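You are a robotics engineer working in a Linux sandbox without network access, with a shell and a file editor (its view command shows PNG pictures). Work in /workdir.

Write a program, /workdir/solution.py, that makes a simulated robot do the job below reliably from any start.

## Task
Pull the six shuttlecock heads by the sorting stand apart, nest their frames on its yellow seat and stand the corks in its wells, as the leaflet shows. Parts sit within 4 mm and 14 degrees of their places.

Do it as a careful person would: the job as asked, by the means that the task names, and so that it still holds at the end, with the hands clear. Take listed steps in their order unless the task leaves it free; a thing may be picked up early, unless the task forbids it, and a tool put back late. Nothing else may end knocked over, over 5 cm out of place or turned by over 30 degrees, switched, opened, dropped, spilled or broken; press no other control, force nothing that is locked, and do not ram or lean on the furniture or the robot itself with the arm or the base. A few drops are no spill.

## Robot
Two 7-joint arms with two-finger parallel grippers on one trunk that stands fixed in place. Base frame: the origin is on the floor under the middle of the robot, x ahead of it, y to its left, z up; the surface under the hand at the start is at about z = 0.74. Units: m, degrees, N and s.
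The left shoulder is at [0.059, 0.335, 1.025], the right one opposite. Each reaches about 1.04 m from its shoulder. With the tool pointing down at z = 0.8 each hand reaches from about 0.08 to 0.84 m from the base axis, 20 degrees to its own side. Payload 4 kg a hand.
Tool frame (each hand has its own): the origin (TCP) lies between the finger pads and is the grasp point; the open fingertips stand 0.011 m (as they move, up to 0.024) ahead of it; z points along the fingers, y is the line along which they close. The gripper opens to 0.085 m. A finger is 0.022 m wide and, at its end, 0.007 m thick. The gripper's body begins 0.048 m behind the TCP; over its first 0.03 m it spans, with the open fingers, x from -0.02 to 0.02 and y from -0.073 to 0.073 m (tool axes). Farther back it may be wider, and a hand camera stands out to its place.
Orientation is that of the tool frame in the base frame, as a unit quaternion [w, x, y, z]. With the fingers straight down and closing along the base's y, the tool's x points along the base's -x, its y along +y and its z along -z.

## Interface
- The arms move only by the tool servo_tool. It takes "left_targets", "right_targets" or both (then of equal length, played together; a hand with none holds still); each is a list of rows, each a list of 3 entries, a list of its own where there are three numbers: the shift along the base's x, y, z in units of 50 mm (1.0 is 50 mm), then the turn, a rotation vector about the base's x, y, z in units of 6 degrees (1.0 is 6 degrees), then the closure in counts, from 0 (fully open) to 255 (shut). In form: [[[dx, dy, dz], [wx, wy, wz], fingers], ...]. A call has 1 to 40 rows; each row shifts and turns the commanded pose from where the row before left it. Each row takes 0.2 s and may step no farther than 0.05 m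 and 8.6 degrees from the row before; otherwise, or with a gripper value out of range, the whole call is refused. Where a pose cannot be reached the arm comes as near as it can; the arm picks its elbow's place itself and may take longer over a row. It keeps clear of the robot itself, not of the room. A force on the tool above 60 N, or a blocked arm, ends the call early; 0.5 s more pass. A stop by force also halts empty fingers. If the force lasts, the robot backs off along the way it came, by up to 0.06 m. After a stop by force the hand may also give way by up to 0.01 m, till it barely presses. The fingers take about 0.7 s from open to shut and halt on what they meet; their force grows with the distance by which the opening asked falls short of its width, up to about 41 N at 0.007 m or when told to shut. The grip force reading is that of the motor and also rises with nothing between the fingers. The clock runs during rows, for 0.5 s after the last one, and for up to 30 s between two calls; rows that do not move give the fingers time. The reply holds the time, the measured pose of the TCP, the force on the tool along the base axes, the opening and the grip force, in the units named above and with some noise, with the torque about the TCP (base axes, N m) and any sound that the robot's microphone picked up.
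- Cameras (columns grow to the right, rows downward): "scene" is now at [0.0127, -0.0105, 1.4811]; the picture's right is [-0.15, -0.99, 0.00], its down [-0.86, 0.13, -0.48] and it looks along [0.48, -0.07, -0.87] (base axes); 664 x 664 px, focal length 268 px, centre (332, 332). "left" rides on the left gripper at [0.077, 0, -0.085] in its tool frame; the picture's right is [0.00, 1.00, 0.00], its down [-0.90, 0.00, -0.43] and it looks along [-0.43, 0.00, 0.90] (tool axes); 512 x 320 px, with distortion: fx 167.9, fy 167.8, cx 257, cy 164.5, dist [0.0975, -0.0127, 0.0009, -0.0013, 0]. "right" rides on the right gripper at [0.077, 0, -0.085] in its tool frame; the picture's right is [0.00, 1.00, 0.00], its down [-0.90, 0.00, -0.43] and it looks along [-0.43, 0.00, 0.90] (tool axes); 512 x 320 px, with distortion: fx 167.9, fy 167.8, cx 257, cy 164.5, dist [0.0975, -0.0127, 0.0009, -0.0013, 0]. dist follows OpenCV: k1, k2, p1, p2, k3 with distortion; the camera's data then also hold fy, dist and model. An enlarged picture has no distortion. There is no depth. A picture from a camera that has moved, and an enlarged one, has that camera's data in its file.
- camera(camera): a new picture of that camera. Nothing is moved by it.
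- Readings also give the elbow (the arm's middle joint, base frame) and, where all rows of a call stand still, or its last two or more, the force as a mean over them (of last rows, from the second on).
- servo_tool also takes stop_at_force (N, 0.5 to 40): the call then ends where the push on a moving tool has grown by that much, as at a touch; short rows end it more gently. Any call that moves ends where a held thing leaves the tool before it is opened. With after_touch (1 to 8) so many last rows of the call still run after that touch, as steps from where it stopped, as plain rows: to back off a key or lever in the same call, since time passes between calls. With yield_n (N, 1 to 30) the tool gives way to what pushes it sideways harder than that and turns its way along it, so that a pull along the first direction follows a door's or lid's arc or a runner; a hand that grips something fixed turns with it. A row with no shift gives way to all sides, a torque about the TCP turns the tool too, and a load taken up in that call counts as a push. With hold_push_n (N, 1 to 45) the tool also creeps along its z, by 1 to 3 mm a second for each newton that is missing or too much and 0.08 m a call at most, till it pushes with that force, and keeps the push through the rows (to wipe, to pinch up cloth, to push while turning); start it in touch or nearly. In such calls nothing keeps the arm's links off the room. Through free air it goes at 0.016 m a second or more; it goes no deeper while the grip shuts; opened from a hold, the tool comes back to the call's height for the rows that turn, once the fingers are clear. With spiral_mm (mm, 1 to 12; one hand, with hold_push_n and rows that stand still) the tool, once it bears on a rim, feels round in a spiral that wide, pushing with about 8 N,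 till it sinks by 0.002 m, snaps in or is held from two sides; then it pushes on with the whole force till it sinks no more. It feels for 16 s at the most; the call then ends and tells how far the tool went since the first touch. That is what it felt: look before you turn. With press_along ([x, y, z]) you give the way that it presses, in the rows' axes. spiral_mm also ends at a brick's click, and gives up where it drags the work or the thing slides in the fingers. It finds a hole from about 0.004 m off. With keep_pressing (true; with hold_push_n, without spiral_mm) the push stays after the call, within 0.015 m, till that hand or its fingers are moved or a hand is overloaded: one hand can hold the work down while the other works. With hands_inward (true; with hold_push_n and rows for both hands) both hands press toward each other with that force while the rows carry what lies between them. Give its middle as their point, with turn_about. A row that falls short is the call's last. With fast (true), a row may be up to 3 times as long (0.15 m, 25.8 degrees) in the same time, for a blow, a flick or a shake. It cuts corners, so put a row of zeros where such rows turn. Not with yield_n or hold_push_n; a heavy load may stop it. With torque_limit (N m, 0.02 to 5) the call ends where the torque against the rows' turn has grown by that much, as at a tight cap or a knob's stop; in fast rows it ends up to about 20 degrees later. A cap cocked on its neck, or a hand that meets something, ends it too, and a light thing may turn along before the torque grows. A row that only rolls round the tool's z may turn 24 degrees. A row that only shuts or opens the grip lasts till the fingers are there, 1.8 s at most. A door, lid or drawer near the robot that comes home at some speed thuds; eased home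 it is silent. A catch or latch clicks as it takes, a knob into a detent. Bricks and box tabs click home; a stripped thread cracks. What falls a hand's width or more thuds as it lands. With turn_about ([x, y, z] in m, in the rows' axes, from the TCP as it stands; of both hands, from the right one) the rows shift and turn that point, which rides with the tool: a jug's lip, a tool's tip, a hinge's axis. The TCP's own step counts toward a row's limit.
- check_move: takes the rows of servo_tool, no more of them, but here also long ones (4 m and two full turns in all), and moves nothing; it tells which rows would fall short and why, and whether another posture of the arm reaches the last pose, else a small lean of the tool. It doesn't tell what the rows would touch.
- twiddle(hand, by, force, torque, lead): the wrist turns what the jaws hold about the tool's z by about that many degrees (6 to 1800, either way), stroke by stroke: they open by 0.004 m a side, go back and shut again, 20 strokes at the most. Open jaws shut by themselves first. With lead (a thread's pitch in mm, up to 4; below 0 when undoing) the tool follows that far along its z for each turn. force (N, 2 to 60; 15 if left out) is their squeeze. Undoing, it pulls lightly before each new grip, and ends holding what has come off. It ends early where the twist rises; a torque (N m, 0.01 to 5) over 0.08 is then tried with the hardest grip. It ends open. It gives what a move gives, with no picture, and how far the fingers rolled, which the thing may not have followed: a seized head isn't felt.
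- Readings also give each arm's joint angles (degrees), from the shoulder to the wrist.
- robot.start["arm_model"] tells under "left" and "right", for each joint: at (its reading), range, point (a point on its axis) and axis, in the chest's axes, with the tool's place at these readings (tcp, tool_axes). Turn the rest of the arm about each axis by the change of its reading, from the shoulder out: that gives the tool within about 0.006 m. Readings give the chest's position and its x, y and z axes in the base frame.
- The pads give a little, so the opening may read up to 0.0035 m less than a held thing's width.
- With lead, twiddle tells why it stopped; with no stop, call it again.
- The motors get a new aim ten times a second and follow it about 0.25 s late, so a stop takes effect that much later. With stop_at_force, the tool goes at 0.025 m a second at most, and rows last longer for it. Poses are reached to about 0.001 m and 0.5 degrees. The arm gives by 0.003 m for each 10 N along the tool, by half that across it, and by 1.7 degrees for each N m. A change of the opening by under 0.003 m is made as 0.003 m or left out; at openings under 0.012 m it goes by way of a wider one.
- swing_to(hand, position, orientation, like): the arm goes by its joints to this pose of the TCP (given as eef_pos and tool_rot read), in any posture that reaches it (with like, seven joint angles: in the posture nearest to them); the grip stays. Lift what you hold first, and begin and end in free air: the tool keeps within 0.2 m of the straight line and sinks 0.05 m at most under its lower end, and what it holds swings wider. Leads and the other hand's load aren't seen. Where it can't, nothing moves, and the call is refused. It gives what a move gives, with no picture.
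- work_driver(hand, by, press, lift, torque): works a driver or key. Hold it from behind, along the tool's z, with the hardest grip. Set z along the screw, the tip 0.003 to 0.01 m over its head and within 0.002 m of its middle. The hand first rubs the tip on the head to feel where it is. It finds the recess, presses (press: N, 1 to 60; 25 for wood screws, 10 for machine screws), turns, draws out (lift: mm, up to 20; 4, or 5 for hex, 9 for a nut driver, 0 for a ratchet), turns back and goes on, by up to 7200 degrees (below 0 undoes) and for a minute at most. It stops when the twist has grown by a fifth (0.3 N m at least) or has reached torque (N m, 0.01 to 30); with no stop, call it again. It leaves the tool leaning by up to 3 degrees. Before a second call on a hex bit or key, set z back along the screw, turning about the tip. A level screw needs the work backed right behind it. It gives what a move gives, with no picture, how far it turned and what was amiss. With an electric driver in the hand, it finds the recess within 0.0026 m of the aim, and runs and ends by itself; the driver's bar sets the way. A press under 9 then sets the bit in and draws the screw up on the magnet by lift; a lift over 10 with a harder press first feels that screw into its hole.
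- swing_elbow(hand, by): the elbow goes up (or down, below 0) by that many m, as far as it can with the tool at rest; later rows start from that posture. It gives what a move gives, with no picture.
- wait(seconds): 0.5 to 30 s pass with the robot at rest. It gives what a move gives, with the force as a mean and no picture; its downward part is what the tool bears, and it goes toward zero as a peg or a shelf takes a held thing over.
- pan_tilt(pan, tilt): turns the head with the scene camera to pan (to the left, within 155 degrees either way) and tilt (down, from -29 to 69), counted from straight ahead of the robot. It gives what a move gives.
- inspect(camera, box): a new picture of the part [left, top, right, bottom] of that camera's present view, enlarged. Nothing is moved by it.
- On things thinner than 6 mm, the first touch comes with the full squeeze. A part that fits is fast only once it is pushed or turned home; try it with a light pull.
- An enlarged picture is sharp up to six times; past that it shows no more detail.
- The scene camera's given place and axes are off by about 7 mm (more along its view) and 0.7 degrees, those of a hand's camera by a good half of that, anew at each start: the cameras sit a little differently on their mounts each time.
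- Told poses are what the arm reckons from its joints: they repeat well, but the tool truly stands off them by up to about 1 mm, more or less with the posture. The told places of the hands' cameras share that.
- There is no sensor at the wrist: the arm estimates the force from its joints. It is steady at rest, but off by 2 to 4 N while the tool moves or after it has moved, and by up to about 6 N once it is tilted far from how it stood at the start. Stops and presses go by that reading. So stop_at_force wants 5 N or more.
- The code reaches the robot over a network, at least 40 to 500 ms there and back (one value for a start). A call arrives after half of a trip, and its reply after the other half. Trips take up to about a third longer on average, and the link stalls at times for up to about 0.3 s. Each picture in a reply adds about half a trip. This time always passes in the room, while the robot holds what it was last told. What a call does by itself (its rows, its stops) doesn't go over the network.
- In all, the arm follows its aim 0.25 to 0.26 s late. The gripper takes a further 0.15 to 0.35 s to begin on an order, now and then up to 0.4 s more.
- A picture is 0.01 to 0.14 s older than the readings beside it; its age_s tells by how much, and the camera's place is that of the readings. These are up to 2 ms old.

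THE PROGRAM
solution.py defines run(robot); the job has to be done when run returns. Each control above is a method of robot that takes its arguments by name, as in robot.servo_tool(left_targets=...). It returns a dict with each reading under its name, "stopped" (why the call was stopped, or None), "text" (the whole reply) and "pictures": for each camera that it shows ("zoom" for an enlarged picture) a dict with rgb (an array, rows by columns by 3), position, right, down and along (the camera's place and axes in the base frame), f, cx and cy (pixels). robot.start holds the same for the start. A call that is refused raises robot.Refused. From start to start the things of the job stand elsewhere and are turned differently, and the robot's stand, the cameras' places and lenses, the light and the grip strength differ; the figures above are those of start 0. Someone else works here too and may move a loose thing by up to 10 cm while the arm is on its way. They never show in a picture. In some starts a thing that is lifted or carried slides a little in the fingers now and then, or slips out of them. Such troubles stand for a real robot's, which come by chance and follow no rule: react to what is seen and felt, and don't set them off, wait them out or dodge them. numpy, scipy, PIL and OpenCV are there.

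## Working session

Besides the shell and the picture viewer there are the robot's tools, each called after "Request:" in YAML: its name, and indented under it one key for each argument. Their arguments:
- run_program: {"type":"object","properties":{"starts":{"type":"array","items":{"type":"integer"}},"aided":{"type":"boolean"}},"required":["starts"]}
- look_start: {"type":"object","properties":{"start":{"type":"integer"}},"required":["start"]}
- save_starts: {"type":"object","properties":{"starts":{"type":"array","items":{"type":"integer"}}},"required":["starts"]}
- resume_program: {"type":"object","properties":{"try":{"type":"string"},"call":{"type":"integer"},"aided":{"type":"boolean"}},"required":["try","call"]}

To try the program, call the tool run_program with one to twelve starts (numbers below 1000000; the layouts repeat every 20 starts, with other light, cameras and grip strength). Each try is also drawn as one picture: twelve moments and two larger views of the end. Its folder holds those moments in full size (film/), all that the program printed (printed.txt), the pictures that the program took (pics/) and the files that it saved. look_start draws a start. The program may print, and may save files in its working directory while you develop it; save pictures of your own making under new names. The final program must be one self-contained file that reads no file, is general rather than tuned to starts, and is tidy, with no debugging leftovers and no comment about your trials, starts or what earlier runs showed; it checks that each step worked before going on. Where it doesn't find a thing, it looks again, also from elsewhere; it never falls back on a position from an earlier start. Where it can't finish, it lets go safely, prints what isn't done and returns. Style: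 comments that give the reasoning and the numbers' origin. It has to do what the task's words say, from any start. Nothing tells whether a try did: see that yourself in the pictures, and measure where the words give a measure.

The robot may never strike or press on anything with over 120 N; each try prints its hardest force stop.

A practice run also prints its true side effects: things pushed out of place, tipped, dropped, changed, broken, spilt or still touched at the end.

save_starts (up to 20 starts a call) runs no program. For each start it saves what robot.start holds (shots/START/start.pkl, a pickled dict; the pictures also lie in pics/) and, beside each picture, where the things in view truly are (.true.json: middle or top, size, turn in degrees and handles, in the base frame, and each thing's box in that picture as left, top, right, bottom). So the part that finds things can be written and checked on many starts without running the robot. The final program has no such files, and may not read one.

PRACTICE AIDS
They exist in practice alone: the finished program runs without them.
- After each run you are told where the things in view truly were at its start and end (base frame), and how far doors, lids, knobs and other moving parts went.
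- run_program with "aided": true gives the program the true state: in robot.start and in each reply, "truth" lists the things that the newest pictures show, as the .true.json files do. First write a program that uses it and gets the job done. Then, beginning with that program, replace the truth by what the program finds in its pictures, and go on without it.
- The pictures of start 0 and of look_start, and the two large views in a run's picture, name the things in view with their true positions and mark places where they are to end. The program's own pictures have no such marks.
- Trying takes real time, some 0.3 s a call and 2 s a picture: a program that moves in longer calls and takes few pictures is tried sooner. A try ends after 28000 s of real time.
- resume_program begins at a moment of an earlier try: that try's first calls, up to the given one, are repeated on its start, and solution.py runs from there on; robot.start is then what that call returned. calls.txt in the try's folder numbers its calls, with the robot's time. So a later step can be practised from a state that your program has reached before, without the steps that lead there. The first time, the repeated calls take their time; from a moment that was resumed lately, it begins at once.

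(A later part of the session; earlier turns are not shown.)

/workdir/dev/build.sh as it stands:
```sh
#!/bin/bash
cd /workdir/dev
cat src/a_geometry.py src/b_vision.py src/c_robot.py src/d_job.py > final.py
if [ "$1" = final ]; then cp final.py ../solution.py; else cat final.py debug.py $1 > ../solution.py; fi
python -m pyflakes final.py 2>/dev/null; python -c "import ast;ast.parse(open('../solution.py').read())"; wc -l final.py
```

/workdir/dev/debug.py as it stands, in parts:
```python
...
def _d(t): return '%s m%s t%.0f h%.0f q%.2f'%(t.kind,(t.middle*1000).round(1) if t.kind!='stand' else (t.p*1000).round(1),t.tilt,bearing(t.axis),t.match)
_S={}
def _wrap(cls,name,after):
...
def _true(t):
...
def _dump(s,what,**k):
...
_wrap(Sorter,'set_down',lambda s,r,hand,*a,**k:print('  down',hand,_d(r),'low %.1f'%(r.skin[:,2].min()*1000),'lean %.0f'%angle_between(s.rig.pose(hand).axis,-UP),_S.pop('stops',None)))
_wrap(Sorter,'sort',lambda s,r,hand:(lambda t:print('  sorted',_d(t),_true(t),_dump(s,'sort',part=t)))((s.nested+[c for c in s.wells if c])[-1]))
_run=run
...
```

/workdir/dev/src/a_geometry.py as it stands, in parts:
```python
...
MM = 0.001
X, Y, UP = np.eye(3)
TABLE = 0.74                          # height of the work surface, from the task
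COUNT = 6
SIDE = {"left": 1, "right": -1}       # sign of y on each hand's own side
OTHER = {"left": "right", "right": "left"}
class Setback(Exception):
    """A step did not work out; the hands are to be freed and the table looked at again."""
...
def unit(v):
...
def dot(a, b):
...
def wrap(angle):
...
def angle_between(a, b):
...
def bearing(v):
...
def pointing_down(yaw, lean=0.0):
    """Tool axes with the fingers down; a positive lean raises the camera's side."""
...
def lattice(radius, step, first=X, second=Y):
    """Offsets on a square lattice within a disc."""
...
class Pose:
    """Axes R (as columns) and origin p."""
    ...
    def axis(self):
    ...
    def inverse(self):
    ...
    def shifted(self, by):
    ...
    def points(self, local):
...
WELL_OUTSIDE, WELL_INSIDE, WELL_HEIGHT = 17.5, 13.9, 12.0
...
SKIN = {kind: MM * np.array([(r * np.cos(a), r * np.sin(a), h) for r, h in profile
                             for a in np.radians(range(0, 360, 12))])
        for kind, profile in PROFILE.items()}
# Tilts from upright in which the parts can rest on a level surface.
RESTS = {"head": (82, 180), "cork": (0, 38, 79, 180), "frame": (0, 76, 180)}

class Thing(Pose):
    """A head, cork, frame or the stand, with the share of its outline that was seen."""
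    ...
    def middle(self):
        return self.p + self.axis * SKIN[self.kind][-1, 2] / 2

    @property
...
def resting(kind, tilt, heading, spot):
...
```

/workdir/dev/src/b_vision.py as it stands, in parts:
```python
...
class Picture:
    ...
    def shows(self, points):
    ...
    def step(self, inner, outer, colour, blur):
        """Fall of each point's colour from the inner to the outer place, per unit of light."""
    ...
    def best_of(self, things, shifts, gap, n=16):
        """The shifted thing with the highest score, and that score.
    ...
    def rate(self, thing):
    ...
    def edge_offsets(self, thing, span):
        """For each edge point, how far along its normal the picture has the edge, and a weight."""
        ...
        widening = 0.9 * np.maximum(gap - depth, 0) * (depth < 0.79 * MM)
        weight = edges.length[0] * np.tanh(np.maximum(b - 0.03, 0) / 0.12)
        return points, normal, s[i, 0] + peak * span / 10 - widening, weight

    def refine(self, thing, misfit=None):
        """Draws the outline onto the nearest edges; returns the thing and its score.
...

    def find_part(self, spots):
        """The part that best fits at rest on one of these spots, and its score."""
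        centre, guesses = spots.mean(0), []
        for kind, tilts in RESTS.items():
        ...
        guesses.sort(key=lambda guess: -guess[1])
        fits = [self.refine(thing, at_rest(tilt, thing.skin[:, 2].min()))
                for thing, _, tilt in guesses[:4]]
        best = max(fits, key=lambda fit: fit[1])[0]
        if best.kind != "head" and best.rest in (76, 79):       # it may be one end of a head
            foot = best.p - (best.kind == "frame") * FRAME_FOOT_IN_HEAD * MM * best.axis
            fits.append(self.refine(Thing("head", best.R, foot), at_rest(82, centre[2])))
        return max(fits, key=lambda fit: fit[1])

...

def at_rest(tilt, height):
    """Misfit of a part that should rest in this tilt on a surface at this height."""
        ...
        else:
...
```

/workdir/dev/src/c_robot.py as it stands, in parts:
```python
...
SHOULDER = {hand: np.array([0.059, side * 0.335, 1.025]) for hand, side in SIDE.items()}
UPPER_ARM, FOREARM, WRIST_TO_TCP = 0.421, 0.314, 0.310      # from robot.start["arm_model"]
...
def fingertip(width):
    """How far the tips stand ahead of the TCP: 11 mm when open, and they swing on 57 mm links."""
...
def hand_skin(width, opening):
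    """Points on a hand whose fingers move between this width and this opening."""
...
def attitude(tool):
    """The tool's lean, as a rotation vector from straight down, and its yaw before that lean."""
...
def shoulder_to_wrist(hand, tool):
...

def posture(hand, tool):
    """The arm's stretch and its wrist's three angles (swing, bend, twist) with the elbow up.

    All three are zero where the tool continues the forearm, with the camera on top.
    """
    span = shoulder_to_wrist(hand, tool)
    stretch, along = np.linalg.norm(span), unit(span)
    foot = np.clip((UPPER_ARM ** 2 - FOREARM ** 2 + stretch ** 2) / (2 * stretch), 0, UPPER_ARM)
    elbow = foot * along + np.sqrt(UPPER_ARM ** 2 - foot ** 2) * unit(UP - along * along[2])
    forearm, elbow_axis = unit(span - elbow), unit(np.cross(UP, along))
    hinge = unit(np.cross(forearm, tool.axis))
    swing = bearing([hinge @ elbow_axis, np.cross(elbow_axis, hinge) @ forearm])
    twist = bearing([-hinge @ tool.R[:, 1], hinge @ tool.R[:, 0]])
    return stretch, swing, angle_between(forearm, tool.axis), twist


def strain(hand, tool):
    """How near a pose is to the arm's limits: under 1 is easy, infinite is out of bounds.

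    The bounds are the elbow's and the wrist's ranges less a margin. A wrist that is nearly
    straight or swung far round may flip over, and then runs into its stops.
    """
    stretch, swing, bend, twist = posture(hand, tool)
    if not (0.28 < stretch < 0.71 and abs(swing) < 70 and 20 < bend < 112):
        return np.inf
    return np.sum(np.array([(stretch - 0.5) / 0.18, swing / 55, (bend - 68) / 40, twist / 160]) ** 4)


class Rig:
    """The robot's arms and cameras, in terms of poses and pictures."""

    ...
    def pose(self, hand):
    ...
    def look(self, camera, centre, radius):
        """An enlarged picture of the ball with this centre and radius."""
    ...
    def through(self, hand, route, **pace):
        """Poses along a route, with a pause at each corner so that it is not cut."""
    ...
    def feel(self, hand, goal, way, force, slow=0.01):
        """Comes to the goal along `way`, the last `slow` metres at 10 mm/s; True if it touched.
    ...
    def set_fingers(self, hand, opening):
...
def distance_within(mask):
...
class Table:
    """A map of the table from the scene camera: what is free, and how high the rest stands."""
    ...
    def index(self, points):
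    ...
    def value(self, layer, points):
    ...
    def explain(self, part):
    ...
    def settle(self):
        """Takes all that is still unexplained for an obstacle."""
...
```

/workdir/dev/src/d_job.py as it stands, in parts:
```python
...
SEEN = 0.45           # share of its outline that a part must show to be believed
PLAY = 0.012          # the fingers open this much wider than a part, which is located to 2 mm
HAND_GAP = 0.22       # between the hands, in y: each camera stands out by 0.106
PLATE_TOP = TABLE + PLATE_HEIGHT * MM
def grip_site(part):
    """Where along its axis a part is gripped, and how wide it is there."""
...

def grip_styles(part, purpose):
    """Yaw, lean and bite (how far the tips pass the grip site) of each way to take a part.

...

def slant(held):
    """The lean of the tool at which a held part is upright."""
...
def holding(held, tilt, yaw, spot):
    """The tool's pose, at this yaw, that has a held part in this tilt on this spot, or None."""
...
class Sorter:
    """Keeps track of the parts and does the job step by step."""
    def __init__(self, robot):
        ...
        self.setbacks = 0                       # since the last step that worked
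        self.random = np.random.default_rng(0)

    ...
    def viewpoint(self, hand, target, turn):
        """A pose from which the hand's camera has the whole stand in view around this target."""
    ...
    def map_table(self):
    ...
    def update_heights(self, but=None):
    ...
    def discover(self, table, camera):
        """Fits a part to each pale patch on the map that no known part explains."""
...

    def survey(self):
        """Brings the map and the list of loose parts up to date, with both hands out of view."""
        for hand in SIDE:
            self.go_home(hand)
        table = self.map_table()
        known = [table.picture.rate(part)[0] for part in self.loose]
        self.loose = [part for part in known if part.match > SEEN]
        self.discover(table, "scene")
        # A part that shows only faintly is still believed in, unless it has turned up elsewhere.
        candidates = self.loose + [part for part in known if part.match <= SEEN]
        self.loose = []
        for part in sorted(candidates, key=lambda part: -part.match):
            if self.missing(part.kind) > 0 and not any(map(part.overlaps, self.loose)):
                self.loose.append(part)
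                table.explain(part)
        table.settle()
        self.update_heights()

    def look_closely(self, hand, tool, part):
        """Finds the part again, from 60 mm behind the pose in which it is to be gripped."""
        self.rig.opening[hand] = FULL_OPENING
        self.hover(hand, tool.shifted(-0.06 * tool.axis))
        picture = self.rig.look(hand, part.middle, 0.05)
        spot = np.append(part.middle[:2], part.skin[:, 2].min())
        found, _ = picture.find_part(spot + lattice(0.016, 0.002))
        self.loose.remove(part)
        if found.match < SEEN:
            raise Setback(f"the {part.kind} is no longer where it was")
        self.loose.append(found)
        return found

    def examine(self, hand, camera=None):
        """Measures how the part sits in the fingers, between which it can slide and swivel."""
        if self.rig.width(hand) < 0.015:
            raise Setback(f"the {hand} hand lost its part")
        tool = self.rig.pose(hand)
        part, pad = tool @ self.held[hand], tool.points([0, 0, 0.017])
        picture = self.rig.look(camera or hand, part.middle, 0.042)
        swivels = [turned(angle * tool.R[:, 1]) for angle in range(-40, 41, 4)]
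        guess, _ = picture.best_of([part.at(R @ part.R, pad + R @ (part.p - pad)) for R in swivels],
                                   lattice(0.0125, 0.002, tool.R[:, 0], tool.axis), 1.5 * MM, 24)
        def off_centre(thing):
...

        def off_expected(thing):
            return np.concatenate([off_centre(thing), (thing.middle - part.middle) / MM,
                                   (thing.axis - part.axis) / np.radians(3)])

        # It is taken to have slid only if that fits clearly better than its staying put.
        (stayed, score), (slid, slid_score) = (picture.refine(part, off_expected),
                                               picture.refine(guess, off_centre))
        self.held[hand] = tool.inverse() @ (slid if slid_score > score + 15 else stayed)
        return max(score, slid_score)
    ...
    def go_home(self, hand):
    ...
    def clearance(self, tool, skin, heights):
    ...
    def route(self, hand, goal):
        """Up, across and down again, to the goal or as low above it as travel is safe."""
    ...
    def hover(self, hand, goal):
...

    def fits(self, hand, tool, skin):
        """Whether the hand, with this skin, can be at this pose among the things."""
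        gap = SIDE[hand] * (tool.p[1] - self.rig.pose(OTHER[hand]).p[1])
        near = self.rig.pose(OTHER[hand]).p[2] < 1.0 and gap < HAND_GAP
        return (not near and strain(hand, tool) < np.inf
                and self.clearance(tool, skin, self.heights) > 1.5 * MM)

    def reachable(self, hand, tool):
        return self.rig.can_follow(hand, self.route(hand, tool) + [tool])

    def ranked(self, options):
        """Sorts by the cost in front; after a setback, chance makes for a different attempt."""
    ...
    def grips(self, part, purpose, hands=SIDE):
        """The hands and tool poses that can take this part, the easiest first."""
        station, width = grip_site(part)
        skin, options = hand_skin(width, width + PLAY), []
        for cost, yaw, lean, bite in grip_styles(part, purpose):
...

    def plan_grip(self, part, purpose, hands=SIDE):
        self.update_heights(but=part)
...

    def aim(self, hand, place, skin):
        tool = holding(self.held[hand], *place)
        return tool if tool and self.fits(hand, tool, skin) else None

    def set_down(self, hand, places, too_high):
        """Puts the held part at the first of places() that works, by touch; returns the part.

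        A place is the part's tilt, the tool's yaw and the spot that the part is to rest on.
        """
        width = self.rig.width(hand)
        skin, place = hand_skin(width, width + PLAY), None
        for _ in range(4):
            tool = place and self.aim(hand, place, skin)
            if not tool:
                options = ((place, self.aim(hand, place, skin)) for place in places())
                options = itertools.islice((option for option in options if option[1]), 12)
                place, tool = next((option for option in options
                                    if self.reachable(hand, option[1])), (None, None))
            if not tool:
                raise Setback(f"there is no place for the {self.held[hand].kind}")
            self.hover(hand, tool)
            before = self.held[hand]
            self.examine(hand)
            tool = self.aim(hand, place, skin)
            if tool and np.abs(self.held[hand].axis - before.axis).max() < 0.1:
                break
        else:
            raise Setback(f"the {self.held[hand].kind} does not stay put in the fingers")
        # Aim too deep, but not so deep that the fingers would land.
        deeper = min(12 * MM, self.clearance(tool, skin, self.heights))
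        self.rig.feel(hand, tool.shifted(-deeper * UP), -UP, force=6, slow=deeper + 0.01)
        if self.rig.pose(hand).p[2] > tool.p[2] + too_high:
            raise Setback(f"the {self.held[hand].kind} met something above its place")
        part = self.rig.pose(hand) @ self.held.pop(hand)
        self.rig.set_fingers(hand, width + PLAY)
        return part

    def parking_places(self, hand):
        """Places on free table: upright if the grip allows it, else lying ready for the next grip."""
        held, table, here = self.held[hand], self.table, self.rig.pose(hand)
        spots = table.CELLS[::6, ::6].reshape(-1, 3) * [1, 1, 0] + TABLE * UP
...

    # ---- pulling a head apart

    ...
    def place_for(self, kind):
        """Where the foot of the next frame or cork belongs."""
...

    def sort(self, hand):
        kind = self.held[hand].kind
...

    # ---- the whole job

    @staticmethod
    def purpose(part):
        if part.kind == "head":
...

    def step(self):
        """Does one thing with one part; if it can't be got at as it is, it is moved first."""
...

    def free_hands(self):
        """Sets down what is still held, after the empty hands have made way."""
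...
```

View /tmp/m.png

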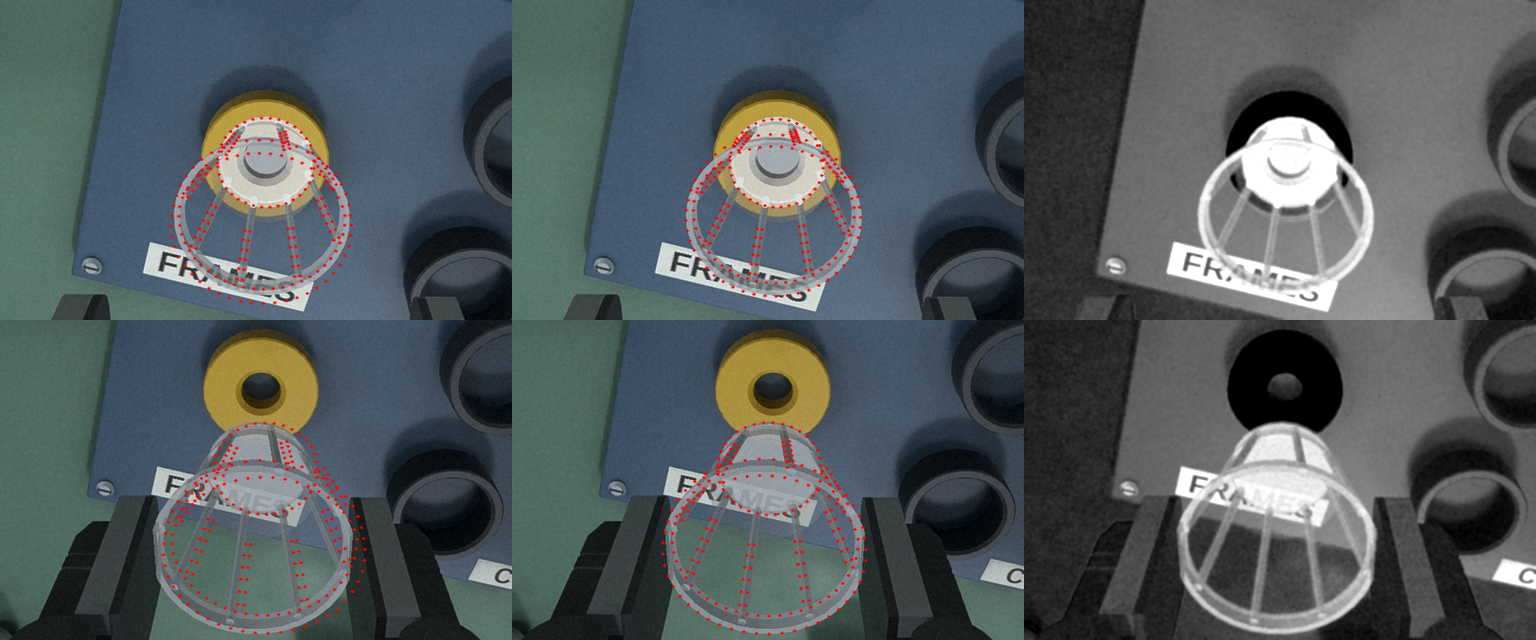

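```bash
cd /workdir/dev && python - <<'EOF'
def sub(f,a,b,n=1):
    s=open(f).read(); assert s.count(a)>=1,(f,a); open(f,'w').write(s.replace(a,b,n))
def between(f,a,b,new):
    s=open(f).read(); i=s.index(a); j=s.index(b,i) if b else len(s); open(f,'w').write(s[:i]+new+s[j:])
B='src/b_vision.py'; D='src/d_job.py'; C='src/c_robot.py'; A='src/a_geometry.py'
sub(A,'"cork": (0, 38, 79, 180)','"cork": (0, 38, 79, 90, 180)')
between(C,'def posture(hand, tool):','class Rig:','''def posture(hand, tool):
    """The arm's stretch and its wrist's three angles (swing, bend, twist) with the elbow up.

    All three are zero where the tool continues the forearm, with the camera on top. The tool
    may have many origins at once.
    """
    span = shoulder_to_wrist(hand, tool)
    stretch, along = np.linalg.norm(span, axis=-1, keepdims=True), unit(span)
    foot = np.clip((UPPER_ARM ** 2 - FOREARM ** 2 + stretch ** 2) / (2 * stretch), 0, UPPER_ARM)
    elbow = foot * along + np.sqrt(UPPER_ARM ** 2 - foot ** 2) * unit(UP - along * along[..., 2:])
    forearm, elbow_axis = unit(span - elbow), unit(np.cross(UP, along))
    hinge = unit(np.cross(forearm, tool.axis))
    swing = bearing([dot(hinge, elbow_axis), dot(np.cross(elbow_axis, hinge), forearm)])
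    twist = bearing([-hinge @ tool.R[:, 1], hinge @ tool.R[:, 0]])
    return stretch[..., 0], swing, angle_between(forearm, tool.axis), twist


def strain(hand, tool):
    """How near a pose is to the arm's limits: under 1 is easy, infinite is out of bounds.

    The bounds are the elbow's and the wrist's ranges less a margin. A wrist that is nearly
    straight or swung far round may flip over, and then runs into its stops.
    """
    stretch, swing, bend, twist = posture(hand, tool)
    within = (0.28 < stretch) & (stretch < 0.71) & (abs(swing) < 70) & (20 < bend) & (bend < 112)
    shares = (stretch - 0.5) / 0.18, swing / 55, (bend - 68) / 40, twist / 160
    return np.where(within, sum(share ** 4 for share in shares), np.inf)


''')
sub(B,'''        weight = edges.length[0] * np.tanh(np.maximum(b - 0.03, 0) / 0.12)
''','''        weight = edges.length[0] * np.tanh(np.maximum(b - 0.03, 0) / 0.12) * self.shows(points)
''')
sub(B,'''    def find_part(self, spots):
        """The part that best fits at rest on one of these spots, and its score."""
''','''    def find_part(self, spots, slack=1):
        """The part that best fits at rest on one of these spots, and its score."""
''')
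sub(B,'''        fits = [self.refine(thing, at_rest(tilt, thing.skin[:, 2].min()))
                for thing, _, tilt in guesses[:4]]
''','''        fits = [self.refine(thing, at_rest(tilt, thing.skin[:, 2].min(), slack))
                for thing, _, tilt in guesses[:5]]
''')
sub(B,'''        if best.kind != "head" and best.rest in (76, 79):       # it may be one end of a head
''','''        if best.kind != "head" and 60 < best.tilt < 100:        # it may be one end of a head
''')
sub(B,'at_rest(82, centre[2])','at_rest(82, centre[2], slack)')
between(B,'def at_rest(tilt, height):',None,'''def at_rest(tilt, height, slack=1):
    """Misfit of a part that should rest in this tilt on a surface at this height."""
    def misfit(part):
        if tilt % 180:
            lean = [(part.tilt - tilt) / 1.5]
        else:
            lean = part.axis[:2] / np.radians(1.5)
        return np.append(lean, (part.skin[:, 2].min() - height) / (0.4 * MM)) / slack
    return misfit


def near(expected, mm, degrees):
    """Misfit of a thing that should be within so many mm (x, y, z) and degrees of this one."""
    def misfit(thing):
        return np.append((thing.middle - expected.middle) / MM / mm,
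                         (thing.axis - expected.axis) / np.radians(degrees))
    return misfit

''')
sub(A,'''        return self.p + self.axis * SKIN[self.kind][-1, 2] / 2
''','''        return self.p + self.axis * (SKIN[self.kind][-1, 2] / 2 if self.kind in SKIN else 0)
''')
# ---- job
between(D,'def grip_styles(part, purpose):','def slant(held):','''def grip_poses(part, purpose):
    """Each tool pose that takes a part for this purpose, with a cost for the less liked ones.

    The fingers always close across the part's axis. Ways are given as (flip, lean): unflipped,
    the camera is on the side of the part's foot, and a positive lean brings the hand toward
    its top. The bite is how far the tips pass the grip site.
    """
    bites = (5.5 * MM, 2.5 * MM)
    if purpose == "pull":
        # The frame's side stays free for the other hand; the short bite clears the stand's plate.
        ways, bites = [(0, 0), (0, 10), (0, -10), (0, -20)], (8 * MM, 3 * MM)
    elif purpose == "turn":
        # The turn is shared between taking and setting down, so the hand never comes near
        # lying flat. What stands on its head is laid on its side first.
        by = part.tilt - (90 if part.rest == 180 else 0)
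        ways = [(0, 0.56 * by), (180, -0.44 * by), (0, 0.65 * by), (180, -0.38 * by),
                (180, -0.52 * by)]
    elif purpose == "move":
        ways = [(flip, lean) for lean in (0, 20, -20, 35, -35) for flip in (0, 180)]
    else:
        ways = [(0, 0)]
        if part.kind == "cork":
            bites = (0.5 * MM,)         # the tips then stay 4 mm above a well's rim
    station, width = grip_site(part)
    headings = [bearing(part.axis)] if part.rest % 180 else range(0, 360, 15)
    for (rank, (flip, lean)), heading in itertools.product(enumerate(ways), headings):
        R = pointing_down(heading + flip, lean)
        for shallow, bite in enumerate(bites):
            tip = part.p + station * part.axis + bite * R[:, 2]
            yield 0.3 * rank + 2 * shallow, Pose(R, tip - fingertip(width) * R[:, 2])


''')
between(D,'    def fits(self, hand, tool, skin):','    def reachable(','''    def fits(self, hand, tool, skin):
        """Whether the hand, with this skin, can be at this pose among the things."""
        return strain(hand, tool) < np.inf and self.clearance(tool, skin, self.heights) > 1.5 * MM

''')
between(D,'        station, width = grip_site(part)\n        skin, options','    def plan_grip(','''        width, options = grip_site(part)[1], []
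        for (cost, tool), hand in itertools.product(grip_poses(part, purpose), hands):
            options.append((cost + self.effort(hand, tool), hand, tool))
        skin = hand_skin(width, width + PLAY)
        return ((hand, tool) for _, hand, tool in self.ranked(options)
                if self.fits(hand, tool, skin))

''')
sub(D,'''    def ranked(self, options):''','''    def effort(self, hand, tool):
        """The strain at a pose, plus a little for the turn that it takes to get there."""
        by = wrap(attitude(tool)[1] - attitude(self.rig.pose(hand))[1])
        return strain(hand, tool) + abs(by) / 150

    def ranked(self, options):''')
between(D,'    def aim(self, hand, place, skin):','    # ---- pulling a head apart','''    def aim(self, hand, place, skin):
        """The tool's pose for a place, if that is clear of the things and of the other hand."""
        tool, other = holding(self.held[hand], *place), self.rig.pose(OTHER[hand])
        if not tool or (other.p[2] < 1.0 and SIDE[hand] * (tool.p - other.p)[1] < HAND_GAP):
            return None
        return tool if self.fits(hand, tool, skin) else None

    def line_up(self, hand, places):
        """Brings the held part above the first of places() that works; returns the pose there.

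        A place is the part's tilt, the tool's yaw and the spot that the part is to rest on.
        """
        width = self.rig.width(hand)
        skin, place = hand_skin(width, width + PLAY), None
        for _ in range(4):
            tool = place and self.aim(hand, place, skin)
            if not tool:
                options = ((place, self.aim(hand, place, skin)) for place in places())
                options = itertools.islice((option for option in options if option[1]), 12)
                place, tool = next((option for option in options
                                    if self.reachable(hand, option[1])), (None, None))
            if not tool:
                raise Setback(f"there is no place for the {self.held[hand].kind}")
            self.hover(hand, tool)
            before = self.held[hand]
            self.examine(hand)
            tool = self.aim(hand, place, skin)
            if tool and angle_between(self.held[hand].axis, before.axis) < 6:
                return tool
        raise Setback(f"the {self.held[hand].kind} does not stay put in the fingers")

    def set_down(self, hand, tool, too_high):
        """Lowers the held part to about this pose of the tool, by touch; returns the part."""
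        width = self.rig.width(hand)
        # Aim too deep, but not so deep that the fingers would land.
        deeper = min(12 * MM, self.clearance(tool, hand_skin(width, width), self.heights))
        self.rig.feel(hand, tool.shifted(-deeper * UP), -UP, force=6, slow=deeper + 0.01)
        if self.rig.pose(hand).p[2] > tool.p[2] + too_high:
            raise Setback(f"the {self.held[hand].kind} met something above its place")
        part = self.rig.pose(hand) @ self.held.pop(hand)
        self.rig.set_fingers(hand, width + PLAY)
        return part

    def parking_places(self, hand):
        """Places on free table: upright if the grip allows it, else lying ready for the next grip."""
        held, table, here = self.held[hand], self.table, self.rig.pose(hand)
        spots = table.CELLS[::6, ::6].reshape(-1, 3) * [1, 1, 0] + TABLE * UP
        room = table.value(distance_within(table.free & (self.heights == TABLE)), spots)
        edge = table.value(distance_within(table.top), spots)
        usable = (room > (0.05 if held.kind == "head" else 0.036)) & (edge > 0.055)
        usable &= np.linalg.norm(spots - self.stand_middle, axis=1) < 0.36
        spots, room, edge = spots[usable], room[usable], edge[usable]
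        # Best are spots with room, well in from the edge, near by and in reach of both hands.
        far = np.maximum(*(np.linalg.norm(spots - at, axis=1) for at in SHOULDER.values())) > 0.71
        cost = ((np.maximum(0.055 - room, 0) / 0.012) ** 2 + (np.maximum(0.09 - edge, 0) / 0.02) ** 2
                + np.linalg.norm(spots - here.p, axis=1) / 0.15 + 3 * far)
        tilts = {"cork": {0: 0, 79: 10, 90: 13}, "frame": {0: 0, 76: 10, 92: 16},
                 "head": {82: 0, 92: 6, 55: 12}}[held.kind]
        options = []
        for (tilt, dislike), yaw in itertools.product(tilts.items(), range(0, 360, 20)):
            tool = holding(held, tilt, yaw, np.zeros(3))
            if not tool:
                continue
            part = tool @ held
            total = dislike + cost + self.effort(hand, tool.shifted(spots))
            if tilt:
                total += np.min([extra + strain(h, grip.shifted(spots)) for h in SIDE
                                 for extra, grip in grip_poses(part, self.purpose(part))], axis=0)
            options += [(total[i], tilt, yaw, spots[i], part) for i in np.argsort(total)[:150:3]
                        if total[i] < np.inf]
        for _, tilt, yaw, spot, part in self.ranked(options)[:600]:
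            if tilt == 0 or any(self.grips(part.shifted(spot), self.purpose(part))):
                yield tilt, yaw, spot

    def park(self, hand):
        tool = self.line_up(hand, lambda: self.parking_places(hand))
        part = self.set_down(hand, tool, too_high=6 * MM)
        spot = np.append(part.middle[:2], TABLE)
        self.loose.append(resting(part.kind, part.rest, bearing(part.axis), spot))
        self.update_heights()

''')
between(D,'    def sort(self, hand):','    # ---- the whole job','''    def seated(self, picture, part):
        """Whether a part that was set down like this shows upright in its place."""
        guess, _ = picture.best_of([part], lattice(0.0035, 0.001), MM, 24)
        found, _ = picture.refine(guess, near(part, [3, 3, 0.3], 5))
        return (found.match > 0.25 and found.tilt < 10
                and np.linalg.norm(found.middle - part.middle) < 3.5 * MM)

    def sort(self, hand):
        kind = self.held[hand].kind
        place = self.place_for(kind)

        def places():
            tools = [(yaw, holding(self.held[hand], 0, yaw, place)) for yaw in range(0, 360, 15)]
            options = [(self.effort(hand, tool), yaw) for yaw, tool in tools if tool]
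            return ((0, yaw, place) for _, yaw in self.ranked(options))

        tool = self.line_up(hand, places)
        # What is left of the camera's error shifts the held part and the stand alike.
        stand, _ = self.rig.look(hand, place, 0.1).refine(self.stand, near(self.stand, [1, 1, 0.1], 0.1))
        error = ((stand @ self.stand.inverse()).points(place) - place) * [1, 1, 0]
        part = self.set_down(hand, tool.shifted(error), too_high=3.5 * MM)
        self.loose.append(part)
        self.update_heights()
        self.hover(hand, self.rig.pose(hand).shifted(0.05 * UP))
        goal = Thing(kind, np.eye(3), place)
        if not self.seated(self.rig.look(hand, part.middle, 0.045), goal.shifted(error)):
            raise Setback(f"the {kind} does not sit in its place")
        self.loose.pop()
        if kind == "frame":
            self.nested.append(goal)
        else:
            self.wells[self.wells.index(None)] = goal

''')
between(D,'        def off_expected(thing):','        self.held[hand] = tool.inverse() @ (slid','''        def off_expected(thing):
            return np.append(off_centre(thing), near(part, 1, 3)(thing))

        # It is taken to have slid only if that fits clearly better than its staying put.
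        (stayed, score), (slid, slid_score) = (picture.refine(part, off_expected),
                                               picture.refine(guess, off_centre))
''')
sub('debug.py',"_wrap(Sorter,'sort',lambda s,r,hand:(lambda t:print('  sorted',_d(t),_true(t),_dump(s,'sort',part=t)))((s.nested+[c for c in s.wells if c])[-1]))",
'''def _seated(s,r,picture,part):
    g,_=picture.best_of([part],lattice(0.0035,0.001),MM,24); f,_=picture.refine(g,near(part,[3,3,0.3],5))
    print('  seated',r,_S['cam'],_d(f),'d',(f.middle-part.middle)*1000,_true(f),_dump(s,'sort',part=part))
_wrap(Sorter,'seated',_seated)
_mv=Rig.move
def _move(s,hand,route,**k):
    a=s.pose(hand); j=s.reading[hand+'_joint angles']
    try: _mv(s,hand,route,**k)
    except Setback as e:
        if 'short' in str(e):
            err=route[-1].inverse()@s.pose(hand)
            print('    SHORT',hand,'from',a.p*1000,j,'to',route[-1].p*1000,attitude(route[-1]),np.array(posture(hand,route[-1])),'err',err.p*1000,np.degrees(Rotation.from_matrix(err.R).as_rotvec()),s.reading[hand+'_joint angles'],s.reading['text'][:300].replace('\\n',' | '))
        raise
Rig.move=_move''')
EOF
./build.sh
```

```text
1422 final.py
```

```bash
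cd /workdir/dev && cat > ed.py <<'EOF'
def sub(f,a,b,n=1):
    s=open(f).read(); assert s.count(a)>=1,(f,a); open(f,'w').write(s.replace(a,b,n))
def between(f,a,b,new):
    s=open(f).read(); i=s.index(a); j=s.index(b,i) if b else len(s); open(f,'w').write(s[:i]+new+s[j:])
B='src/b_vision.py'; D='src/d_job.py'; C='src/c_robot.py'; A='src/a_geometry.py'
EOF
python - <<'EOF'
exec(open('ed.py').read())
between(D,'    def survey(self):','    def look_closely(','''    def survey(self):
        """Brings the map and the lists of parts up to date, with both hands out of view."""
        for hand in SIDE:
            self.go_home(hand)
        if self.sorted_parts:
            picture = self.rig.look("scene", self.stand_middle, 0.18)
            while self.nested and not self.seated(picture, self.nested[-1]):
                self.loose.append(self.nested.pop())
            for i, cork in enumerate(self.wells):
                if cork and not self.seated(picture, cork):
                    self.loose.append(cork)
                    self.wells[i] = None
        table = self.map_table()
        known = [table.picture.rate(part)[0] for part in self.loose]
        self.loose = [part for part in known if part.match > SEEN]
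        self.discover(table, "scene")
        # A part that shows only faintly is still believed in, unless it has turned up elsewhere.
        self.take_stock(self.loose + [part for part in known if part.match <= SEEN])
        for part in self.loose:
            table.explain(part)
        table.settle()
        self.update_heights()

    def take_stock(self, candidates):
        """Keeps the best seen of these as the loose parts, up to the number that there are."""
        self.loose = []
        for part in sorted(candidates, key=lambda part: -part.match):
            if self.missing(part.kind) > 0 and not any(map(part.overlaps, self.loose)):
                self.loose.append(part)
        
    def search(self):
        """Looks for missing parts with the hand cameras: on the stand first, then around it."""
        for offset in ((0, 0), (-0.1, 0.24), (-0.1, -0.24), (-0.17, 0), (0.04, 0.26), (0.04, -0.26)):
            target = self.stand_middle + [*offset, 0]
            hand = min(SIDE, key=lambda hand: np.linalg.norm(target - SHOULDER[hand]))
            self.go_home(OTHER[hand])
            self.hover(hand, self.viewpoint(hand, target, 0))
            picture = self.rig.look(hand, target, 0.16)
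            if any(offset):
                self.discover(Table(picture, self.stand), hand)
            else:
                spots = self.table.CELLS[::2, ::2][self.table.plate[::2, ::2]]
                for part in self.loose + self.sorted_parts:
                    spots = spots[np.linalg.norm((spots - part.middle)[:, :2], axis=1) > 0.022]
                fits = [picture.find_part(spots * [1, 1, 0] + (PLATE_TOP + height * MM) * UP, ASKEW)
                        for height in (0, WELL_HEIGHT / 2, WELL_HEIGHT)]
                self.loose += [part for part, _ in [max(fits, key=lambda fit: fit[1])]
                               if part.match > SEEN]
            self.take_stock(self.loose)
            self.update_heights()
            if self.missing("frame") + self.missing("cork") == 0:
                break
        self.go_home(hand)

''')
sub(D,'''        found, _ = picture.find_part(spot + lattice(0.016, 0.002))
''','''        askew = self.on_stand(part) and part.tilt > 0
        found, _ = picture.find_part(spot + lattice(0.016, 0.002), ASKEW if askew else 1)
''')
sub(D,'''HAND_GAP = ''','''ASKEW = 10            # on the stand's ledges a part may rest this much less regularly
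HAND_GAP = ''')
between(D,'    @staticmethod\n    def purpose(part):','    def step(self):','''    def on_stand(self, part):
        return self.table.value(self.table.plate, part.middle)

    def purpose(self, part):
        """What has to be done next with a part."""
        if part.kind == "head":
            return "pull" if part.rest == 82 else "turn"
        if part.rest:
            return "turn"
        kinds = {other.kind for other in self.loose}
        early = "head" in kinds or (part.kind == "cork" and "frame" in kinds)
        return "move" if early else "sort"

    def due(self):
        """The loose parts whose turn it is: strays and fallen ones, then heads, frames, corks."""
        def stage(part):
            if self.on_stand(part):
                return 0
            return 1 if self.purpose(part) == "turn" else 2 + ("head", "frame", "cork").index(part.kind)

        first = min(map(stage, self.loose))
        return [part for _, part in self.ranked((np.linalg.norm(part.p[:2]) / 0.1, part)
                                                for part in self.loose if stage(part) == first)]

''')
between(D,'    def free_hands(self):',None,'''    def has_part(self, hand):
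        if self.rig.width(hand) < 0.015:
            self.held.pop(hand, None)
        return hand in self.held

    def let_go(self, hand):
        """Lowers the held part straight down until it touches, and opens the fingers there."""
        here, part = self.rig.pose(hand), self.rig.pose(hand) @ self.held.pop(hand)
        self.rig.feel(hand, here.shifted((TABLE - part.skin[:, 2].min()) * UP), -UP, force=6)
        self.rig.set_fingers(hand, self.rig.width(hand) + PLAY)

    def free_hands(self):
        """Sets down what is still held, after the empty hands have made way."""
        for hand in sorted(SIDE, key=self.has_part):
            for _ in range(3):
                if self.has_part(hand):
                    self.attempt(self.park, hand)
            if self.has_part(hand):
                self.let_go(hand)
            self.go_home(hand)

    def attempt(self, action, *arguments):
        """Runs an action; True if it went through."""
        try:
            action(*arguments)
        except (Setback, self.rig.robot.Refused) as setback:
            print(f"Setback: {setback}.")
            self.setbacks += 1
            return False
        return True

    def advance(self):
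        """Looks at how things stand and takes the next step, if there is one."""
        self.free_hands()
        self.survey()
        missing = self.missing("frame") + self.missing("cork")
        if missing > self.lost or (missing and not self.loose):
            self.search()
        self.lost = self.missing("frame") + self.missing("cork")
        self.finished = not self.loose
        if self.loose:
            self.step()
            self.setbacks = 0

    def work(self):
        if not any(self.attempt(self.find_stand) and self.attempt(self.calibrate) for _ in range(3)):
            return
        for _ in range(70):             # 24 steps do the job if nothing goes wrong
            self.attempt(self.advance)
            if self.finished or self.setbacks > 9:
                break
        self.attempt(self.free_hands)


def run(robot):
    sorter = Sorter(robot)
    sorter.work()
    frames, corks = COUNT - len(sorter.nested), sorter.wells.count(None)
    if frames or corks:
        print(f"Not done: {frames} of the frames are not nested, and {corks} of the wells are empty.")
    else:
        print("Done: six frames are nested on the seat, and a cork stands in each well.")
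''')
sub(D,'''        self.random = np''','''        self.lost = 0                           # parts that a search has failed to find
        self.finished = False
        self.random = np''')
sub(D,'''        if self.rig.width(hand) < 0.015:
            raise Setback(f"the {hand} hand lost its part")
''','''        if not self.has_part(hand):
            raise Setback(f"the {hand} hand lost its part")
''')
EOF
./build.sh
```

```text
1504 final.py
```

Request:
run_program:
  starts: [0,13]
  aided: true

```text
start 0: the program ran to its end; ended at 1070 s after 549 calls; force stops 0; side effects: none; picture: runs/014_start0/film.png
truly, at the start (base frame, m): used cork middle [0.43, 0.195, 0.753], turned -63.0 degrees; used frame middle [0.442, 0.171, 0.757], turned -63.0 degrees; used cork middle [0.321, 0.098, 0.753], turned 97.0 degrees; used frame middle [0.318, 0.124, 0.757], turned 97.0 degrees; used cork middle [0.338, 0.013, 0.753], turned -54.0 degrees; used frame middle [0.354, -0.008, 0.757], turned -54.0 degrees; used cork middle [0.256, -0.084, 0.753], turned -71.0 degrees; used frame middle [0.265, -0.109, 0.757], turned -71.0 degrees; used cork middle [0.327, -0.24, 0.753], turned 72.0 degrees; used frame middle [0.335, -0.215, 0.757], turned 72.0 degrees; used cork middle [0.516, -0.271, 0.753], turned -77.0 degrees; used frame middle [0.522, -0.297, 0.757], turned -77.0 degrees; setting cone middle [0.45, 0.375, 0.775], turned 90.0 degrees; leaflet middle [0.698, 0.0, 0.873], turned -74.0 degrees; setting cone middle [0.52, 0.415, 0.775], turned 90.0 degrees; setting cone middle [0.375, 0.375, 0.775], turned 90.0 degrees
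truly, at the end (base frame, m): used cork middle [0.446, -0.14, 0.759], turned -169.0 degrees; used frame middle [0.471, 0.022, 0.821], turned 100.0 degrees; used cork middle [0.494, -0.044, 0.76], turned 145.0 degrees; used frame middle [0.47, 0.022, 0.801], turned 98.0 degrees; used cork middle [0.445, -0.093, 0.76], turned -109.0 degrees; used frame middle [0.47, 0.022, 0.791], turned 98.0 degrees; used cork middle [0.493, -0.093, 0.759], turned -132.0 degrees; used frame middle [0.47, 0.022, 0.771], turned 135.0 degrees; used cork middle [0.446, -0.045, 0.759], turned -155.0 degrees; used frame middle [0.47, 0.022, 0.81], turned -119.0 degrees; used cork middle [0.493, -0.141, 0.759], turned -130.0 degrees; used frame middle [0.47, 0.022, 0.78], turned 97.0 degrees; red thumb nut middle [0.39, -0.6, 0.864], turned -90.0 degrees; setting cone middle [0.45, 0.45, 0.775], turned 90.0 degrees; setting cone middle [0.375, 0.45, 0.775], turned 90.0 degrees; drive wheel middle [0.39, -0.659, 0.814], turned -90.0 degrees
eft lean 0 w 0.0264 J[ 32  51 -36  92  36  49 -97] P[52  0 43 68]
  exam left cork d [ 0.4  0.8 -0.1] ang 0.4 q0.87 TRUE e[ 0.6 -0.5 -0.2] dt1 #65 J[  32   51  -30   75   26   61 -111] P[59  0 58 93] 
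  down left cork m[445.7 -93.3 759.7] t0 h40 q0.87 low 748.2 lean 1 [-4.9, -4.8]
  seated True left cork m[445.3 -93.6 759.5] t0 h94 q0.95 d [-0.5 -0.2  0. ] TRUE e[ 0.3 -0.6 -0.5] dt0 #66
  seated True scene frame m[468.8  22.2 823.5] t4 h-163 q0.27 d [-0.6 -0.2 -0. ] TRUE!! e[-2.2  0.2  2.5] dt2 #67
  seated True scene cork m[493.8 -44.4 759.5] t2 h-163 q0.91 d [-0.   0.3  0. ] TRUE e[-0.2 -0.4 -0.5] dt1 #68
  seated True scene cork m[494.  -93.  759.5] t2 h-164 q0.89 d [-0.2 -0.4  0. ] TRUE e[ 1.  -0.   0.5] dt2 #69
  seated True scene cork m[ 494.4 -141.1  759.5] t2 h-177 q0.91 d [-0.1 -0.5  0. ] TRUE e[ 1.4 -0.1  0.5] dt2 #70
  seated True scene cork m[446.3 -45.3 759.5] t2 h178 q0.96 d [ 0.5 -0.3  0. ] TRUE e[ 0.3 -0.3  0.5] dt2 #71
  seated True scene cork m[445.9 -93.3 759.5] t2 h164 q0.94 d [-0.3 -0.4  0. ] TRUE e[ 0.9 -0.3 -0.5] dt2 #72
t1039 SURVEY 30 c0:0.78 nested 6 wells 5
  close right cork m[389.1 197.9 751.6] t1 h145 q0.96 d [1.1 0.  0.1] 1 TRUE e[ 1.1 -0.1  0.6] dt1
  take right lean 0 w 0.0264 J[ 42  63 -38  63  38  65 -95] P[ 63   0  59 -74]
  exam right cork d [0.3 0.4 0.2] ang 0.4 q0.85 TRUE e[ 1.2 -0.4 -0.5] dt-0 #73 J[  1  38 -37 106  31  46 -99] P[ 45   1  41 -70] 
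  down right cork m[ 446.9 -141.   759.5] t0 h86 q0.85 low 748.0 lean 1 [-3.1, -3.1]
  seated True right cork m[ 446.4 -140.7  759.6] t0 h59 q0.92 d [0.  0.5 0.1] TRUE e[ 0.4 -0.7  0.6] dt0 #74
  seated True scene frame m[467.8  22.2 823.5] t3 h-7 q0.28 d [-1.6 -0.2 -0. ] TRUE!! e[-3.2  0.2  2.5] dt1 #75
  seated True scene cork m[493.8 -44.3 759.5] t1 h-163 q0.91 d [-0.   0.3  0. ] TRUE e[-0.2 -0.3 -0.5] dt0 #76
  seated True scene cork m[494.  -93.  759.5] t2 h-164 q0.89 d [-0.2 -0.4  0. ] TRUE e[ 1.  -0.   0.5] dt2 #77
  seated True scene cork m[ 494.4 -141.1  759.5] t2 h-174 q0.91 d [-0.1 -0.4  0. ] TRUE e[ 1.4 -0.1  0.5] dt2 #78
  seated True scene cork m[446.4 -45.2 759.5] t2 h-179 q0.95 d [ 0.5 -0.3  0. ] TRUE e[ 0.4 -0.2  0.5] dt2 #79
  seated True scene cork m[445.9 -93.3 759.5] t2 h167 q0.94 d [-0.3 -0.4  0. ] TRUE e[ 0.9 -0.3 -0.5] dt2 #80
  seated True scene cork m[ 446.4 -140.4  759.5] t2 h151 q0.93 d [-0.   0.5  0. ] TRUE e[ 0.4 -0.4  0.5] dt2 #81
t1069 SURVEY 31  nested 6 wells 6
Done: six frames are nested on the seat, and a cork stands in each well.
cpu 38

start 13: the program ran to its end; ended at 653 s after 343 calls; force stops 0; side effects: none; picture: runs/014_start13/film.png
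truly, at the start (base frame, m): used cork middle [0.576, 0.311, 0.753], turned -65.0 degrees; used frame middle [0.587, 0.287, 0.757], turned -65.0 degrees; used cork middle [0.425, 0.236, 0.753], turned 48.0 degrees; used frame middle [0.443, 0.255, 0.757], turned 48.0 degrees; used cork middle [0.516, 0.175, 0.753], turned -68.0 degrees; used frame middle [0.526, 0.151, 0.757], turned -68.0 degrees; used cork middle [0.506, 0.049, 0.753], turned -124.0 degrees; used frame middle [0.492, 0.027, 0.757], turned -124.0 degrees; used cork middle [0.467, -0.084, 0.753], turned 22.0 degrees; used frame middle [0.491, -0.074, 0.757], turned 22.0 degrees; used cork middle [0.64, -0.071, 0.753], turned -14.0 degrees; used frame middle [0.666, -0.078, 0.757], turned -14.0 degrees; setting cone middle [0.6, 0.525, 0.775], turned 90.0 degrees; setting cone middle [0.525, 0.525, 0.775], turned 90.0 degrees; setting cone middle [0.67, 0.565, 0.775], turned 90.0 degrees; setting cone middle [0.6, 0.6, 0.775], turned 90.0 degrees
truly, at the end (base frame, m): used cork middle [0.543, 0.271, 0.751], turned -100.0 degrees; used frame middle [0.58, -0.102, 0.76], turned -101.0 degrees; used cork middle [0.448, 0.188, 0.751], turned -120.0 degrees; used frame middle [0.62, 0.172, 0.781], turned -101.0 degrees; used cork middle [0.519, 0.113, 0.751], turned -120.0 degrees; used frame middle [0.496, -0.127, 0.76], turned -100.0 degrees; used cork middle [0.412, 0.067, 0.751], turned -140.0 degrees; used frame middle [0.495, 0.029, 0.76], turned -100.0 degrees; used cork middle [0.459, 0.115, 0.751], turned -140.0 degrees; used frame middle [0.521, -0.054, 0.76], turned -100.0 degrees; used cork middle [0.424, -0.149, 0.751], turned -80.0 degrees; used frame middle [0.62, 0.172, 0.771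], turned 40.0 degrees; red thumb nut middle [0.54, -0.45, 0.864], turned -90.0 degrees; wheel guard middle [0.54, -0.55, 0.86], turned -90.0 degrees; drive wheel middle [0.54, -0.509, 0.814], turned -90.0 degrees; leaflet middle [0.837, 0.173, 0.873], turned -96.0 degrees
own left frame m[620.7 172.9 780.6] t0 h3 q0.54 low 760.6 lean 3 None
  seated False left frame m[621.1 172.6 781.6] t1 h128 q0.23 d [ 0.2 -0.5  0.1] TRUE e[1.1 0.6 0.6] dt-0 #29
Setback: the frame does not sit in its place.
  seated True scene frame m[620.8 172.  771. ] t0 h94 q0.41 d [-0.1 -0.7 -0. ] TRUE e[ 0.8 -0.  -0. ] dt0 #30
t642 SURVEY 15 c0:0.91 c0:0.88 c0:0.74 c0:0.73 c0:0.69 f0:0.68 c0:0.67 f0:0.65 f0:0.61 f0:0.52 f0:0.35 nested 1 wells 0
Setback: the frame is no longer where it was.
  seated True scene frame m[621. 172. 771.] t0 h52 q0.41 d [ 0.  -0.7 -0. ] TRUE e[ 1. -0. -0.] dt0 #31
t650 SURVEY 16 c0:0.91 c0:0.88 c0:0.74 c0:0.74 c0:0.69 f0:0.68 c0:0.67 f0:0.65 f0:0.61 f0:0.52 nested 1 wells 0
Traceback (most recent call last):
  File "solution.py", line 1586, in run
    try: _run(robot)
         ~~~~^^^^^^^
  File "solution.py", line 1499, in run
    sorter.work()
    ~~~~~~~~~~~^^
  File "solution.py", line 1491, in work
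    self.attempt(self.advance)
    ~~~~~~~~~~~~^^^^^^^^^^^^^^
  File "solution.py", line 1467, in attempt
    action(*arguments)
    ~~~~~~^^^^^^^^^^^^
  File "solution.py", line 1480, in advance
    self.search()
    ~~~~~~~~~~~^^
  File "solution.py", line 1073, in search
    fits = [picture.find_part(spots * [1, 1, 0] + (PLATE_TOP + height * MM) * UP, ASKEW)
            ~~~~~~~~~~~~~~~~~^^^^^^^^^^^^^^^^^^^^^^^^^^^^^^^^^^^^^^^^^^^^^^^^^^^^^^^^^^^
  File "solution.py", line 457, in find_part
    guesses.append((*self.best_of(things, spots - centre, 2 * MM), tilt))
                     ~~~~~~~~~~~~^^^^^^^^^^^^^^^^^^^^^^^^^^^^^^^^
  File "solution.py", line 396, in best_of
    found, sought = self.evidence(things, shifts, gap, n)
                    ~~~~~~~~~~~~~^^^^^^^^^^^^^^^^^^^^^^^^
  File "solution.py", line 387, in evidence
    fall = self.step(inner + shifts, outer + shifts, edges.colour, 0.6 * gap / pixel)
  File "solution.py", line 372, in step
    side[:, colour == c] = cv2.remap(
                           ~~~~~~~~~^
cv2.error: OpenCV(4.12.0) /io/opencv/modules/imgproc/src/imgwarp.cpp:1713: error: (-215:Assertion failed) dst.cols < SHRT_MAX && dst.rows < SHRT_MAX && src.cols < SHRT_MAX && src.rows < SHRT_MAX in function 'remap'


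cpu 24
```

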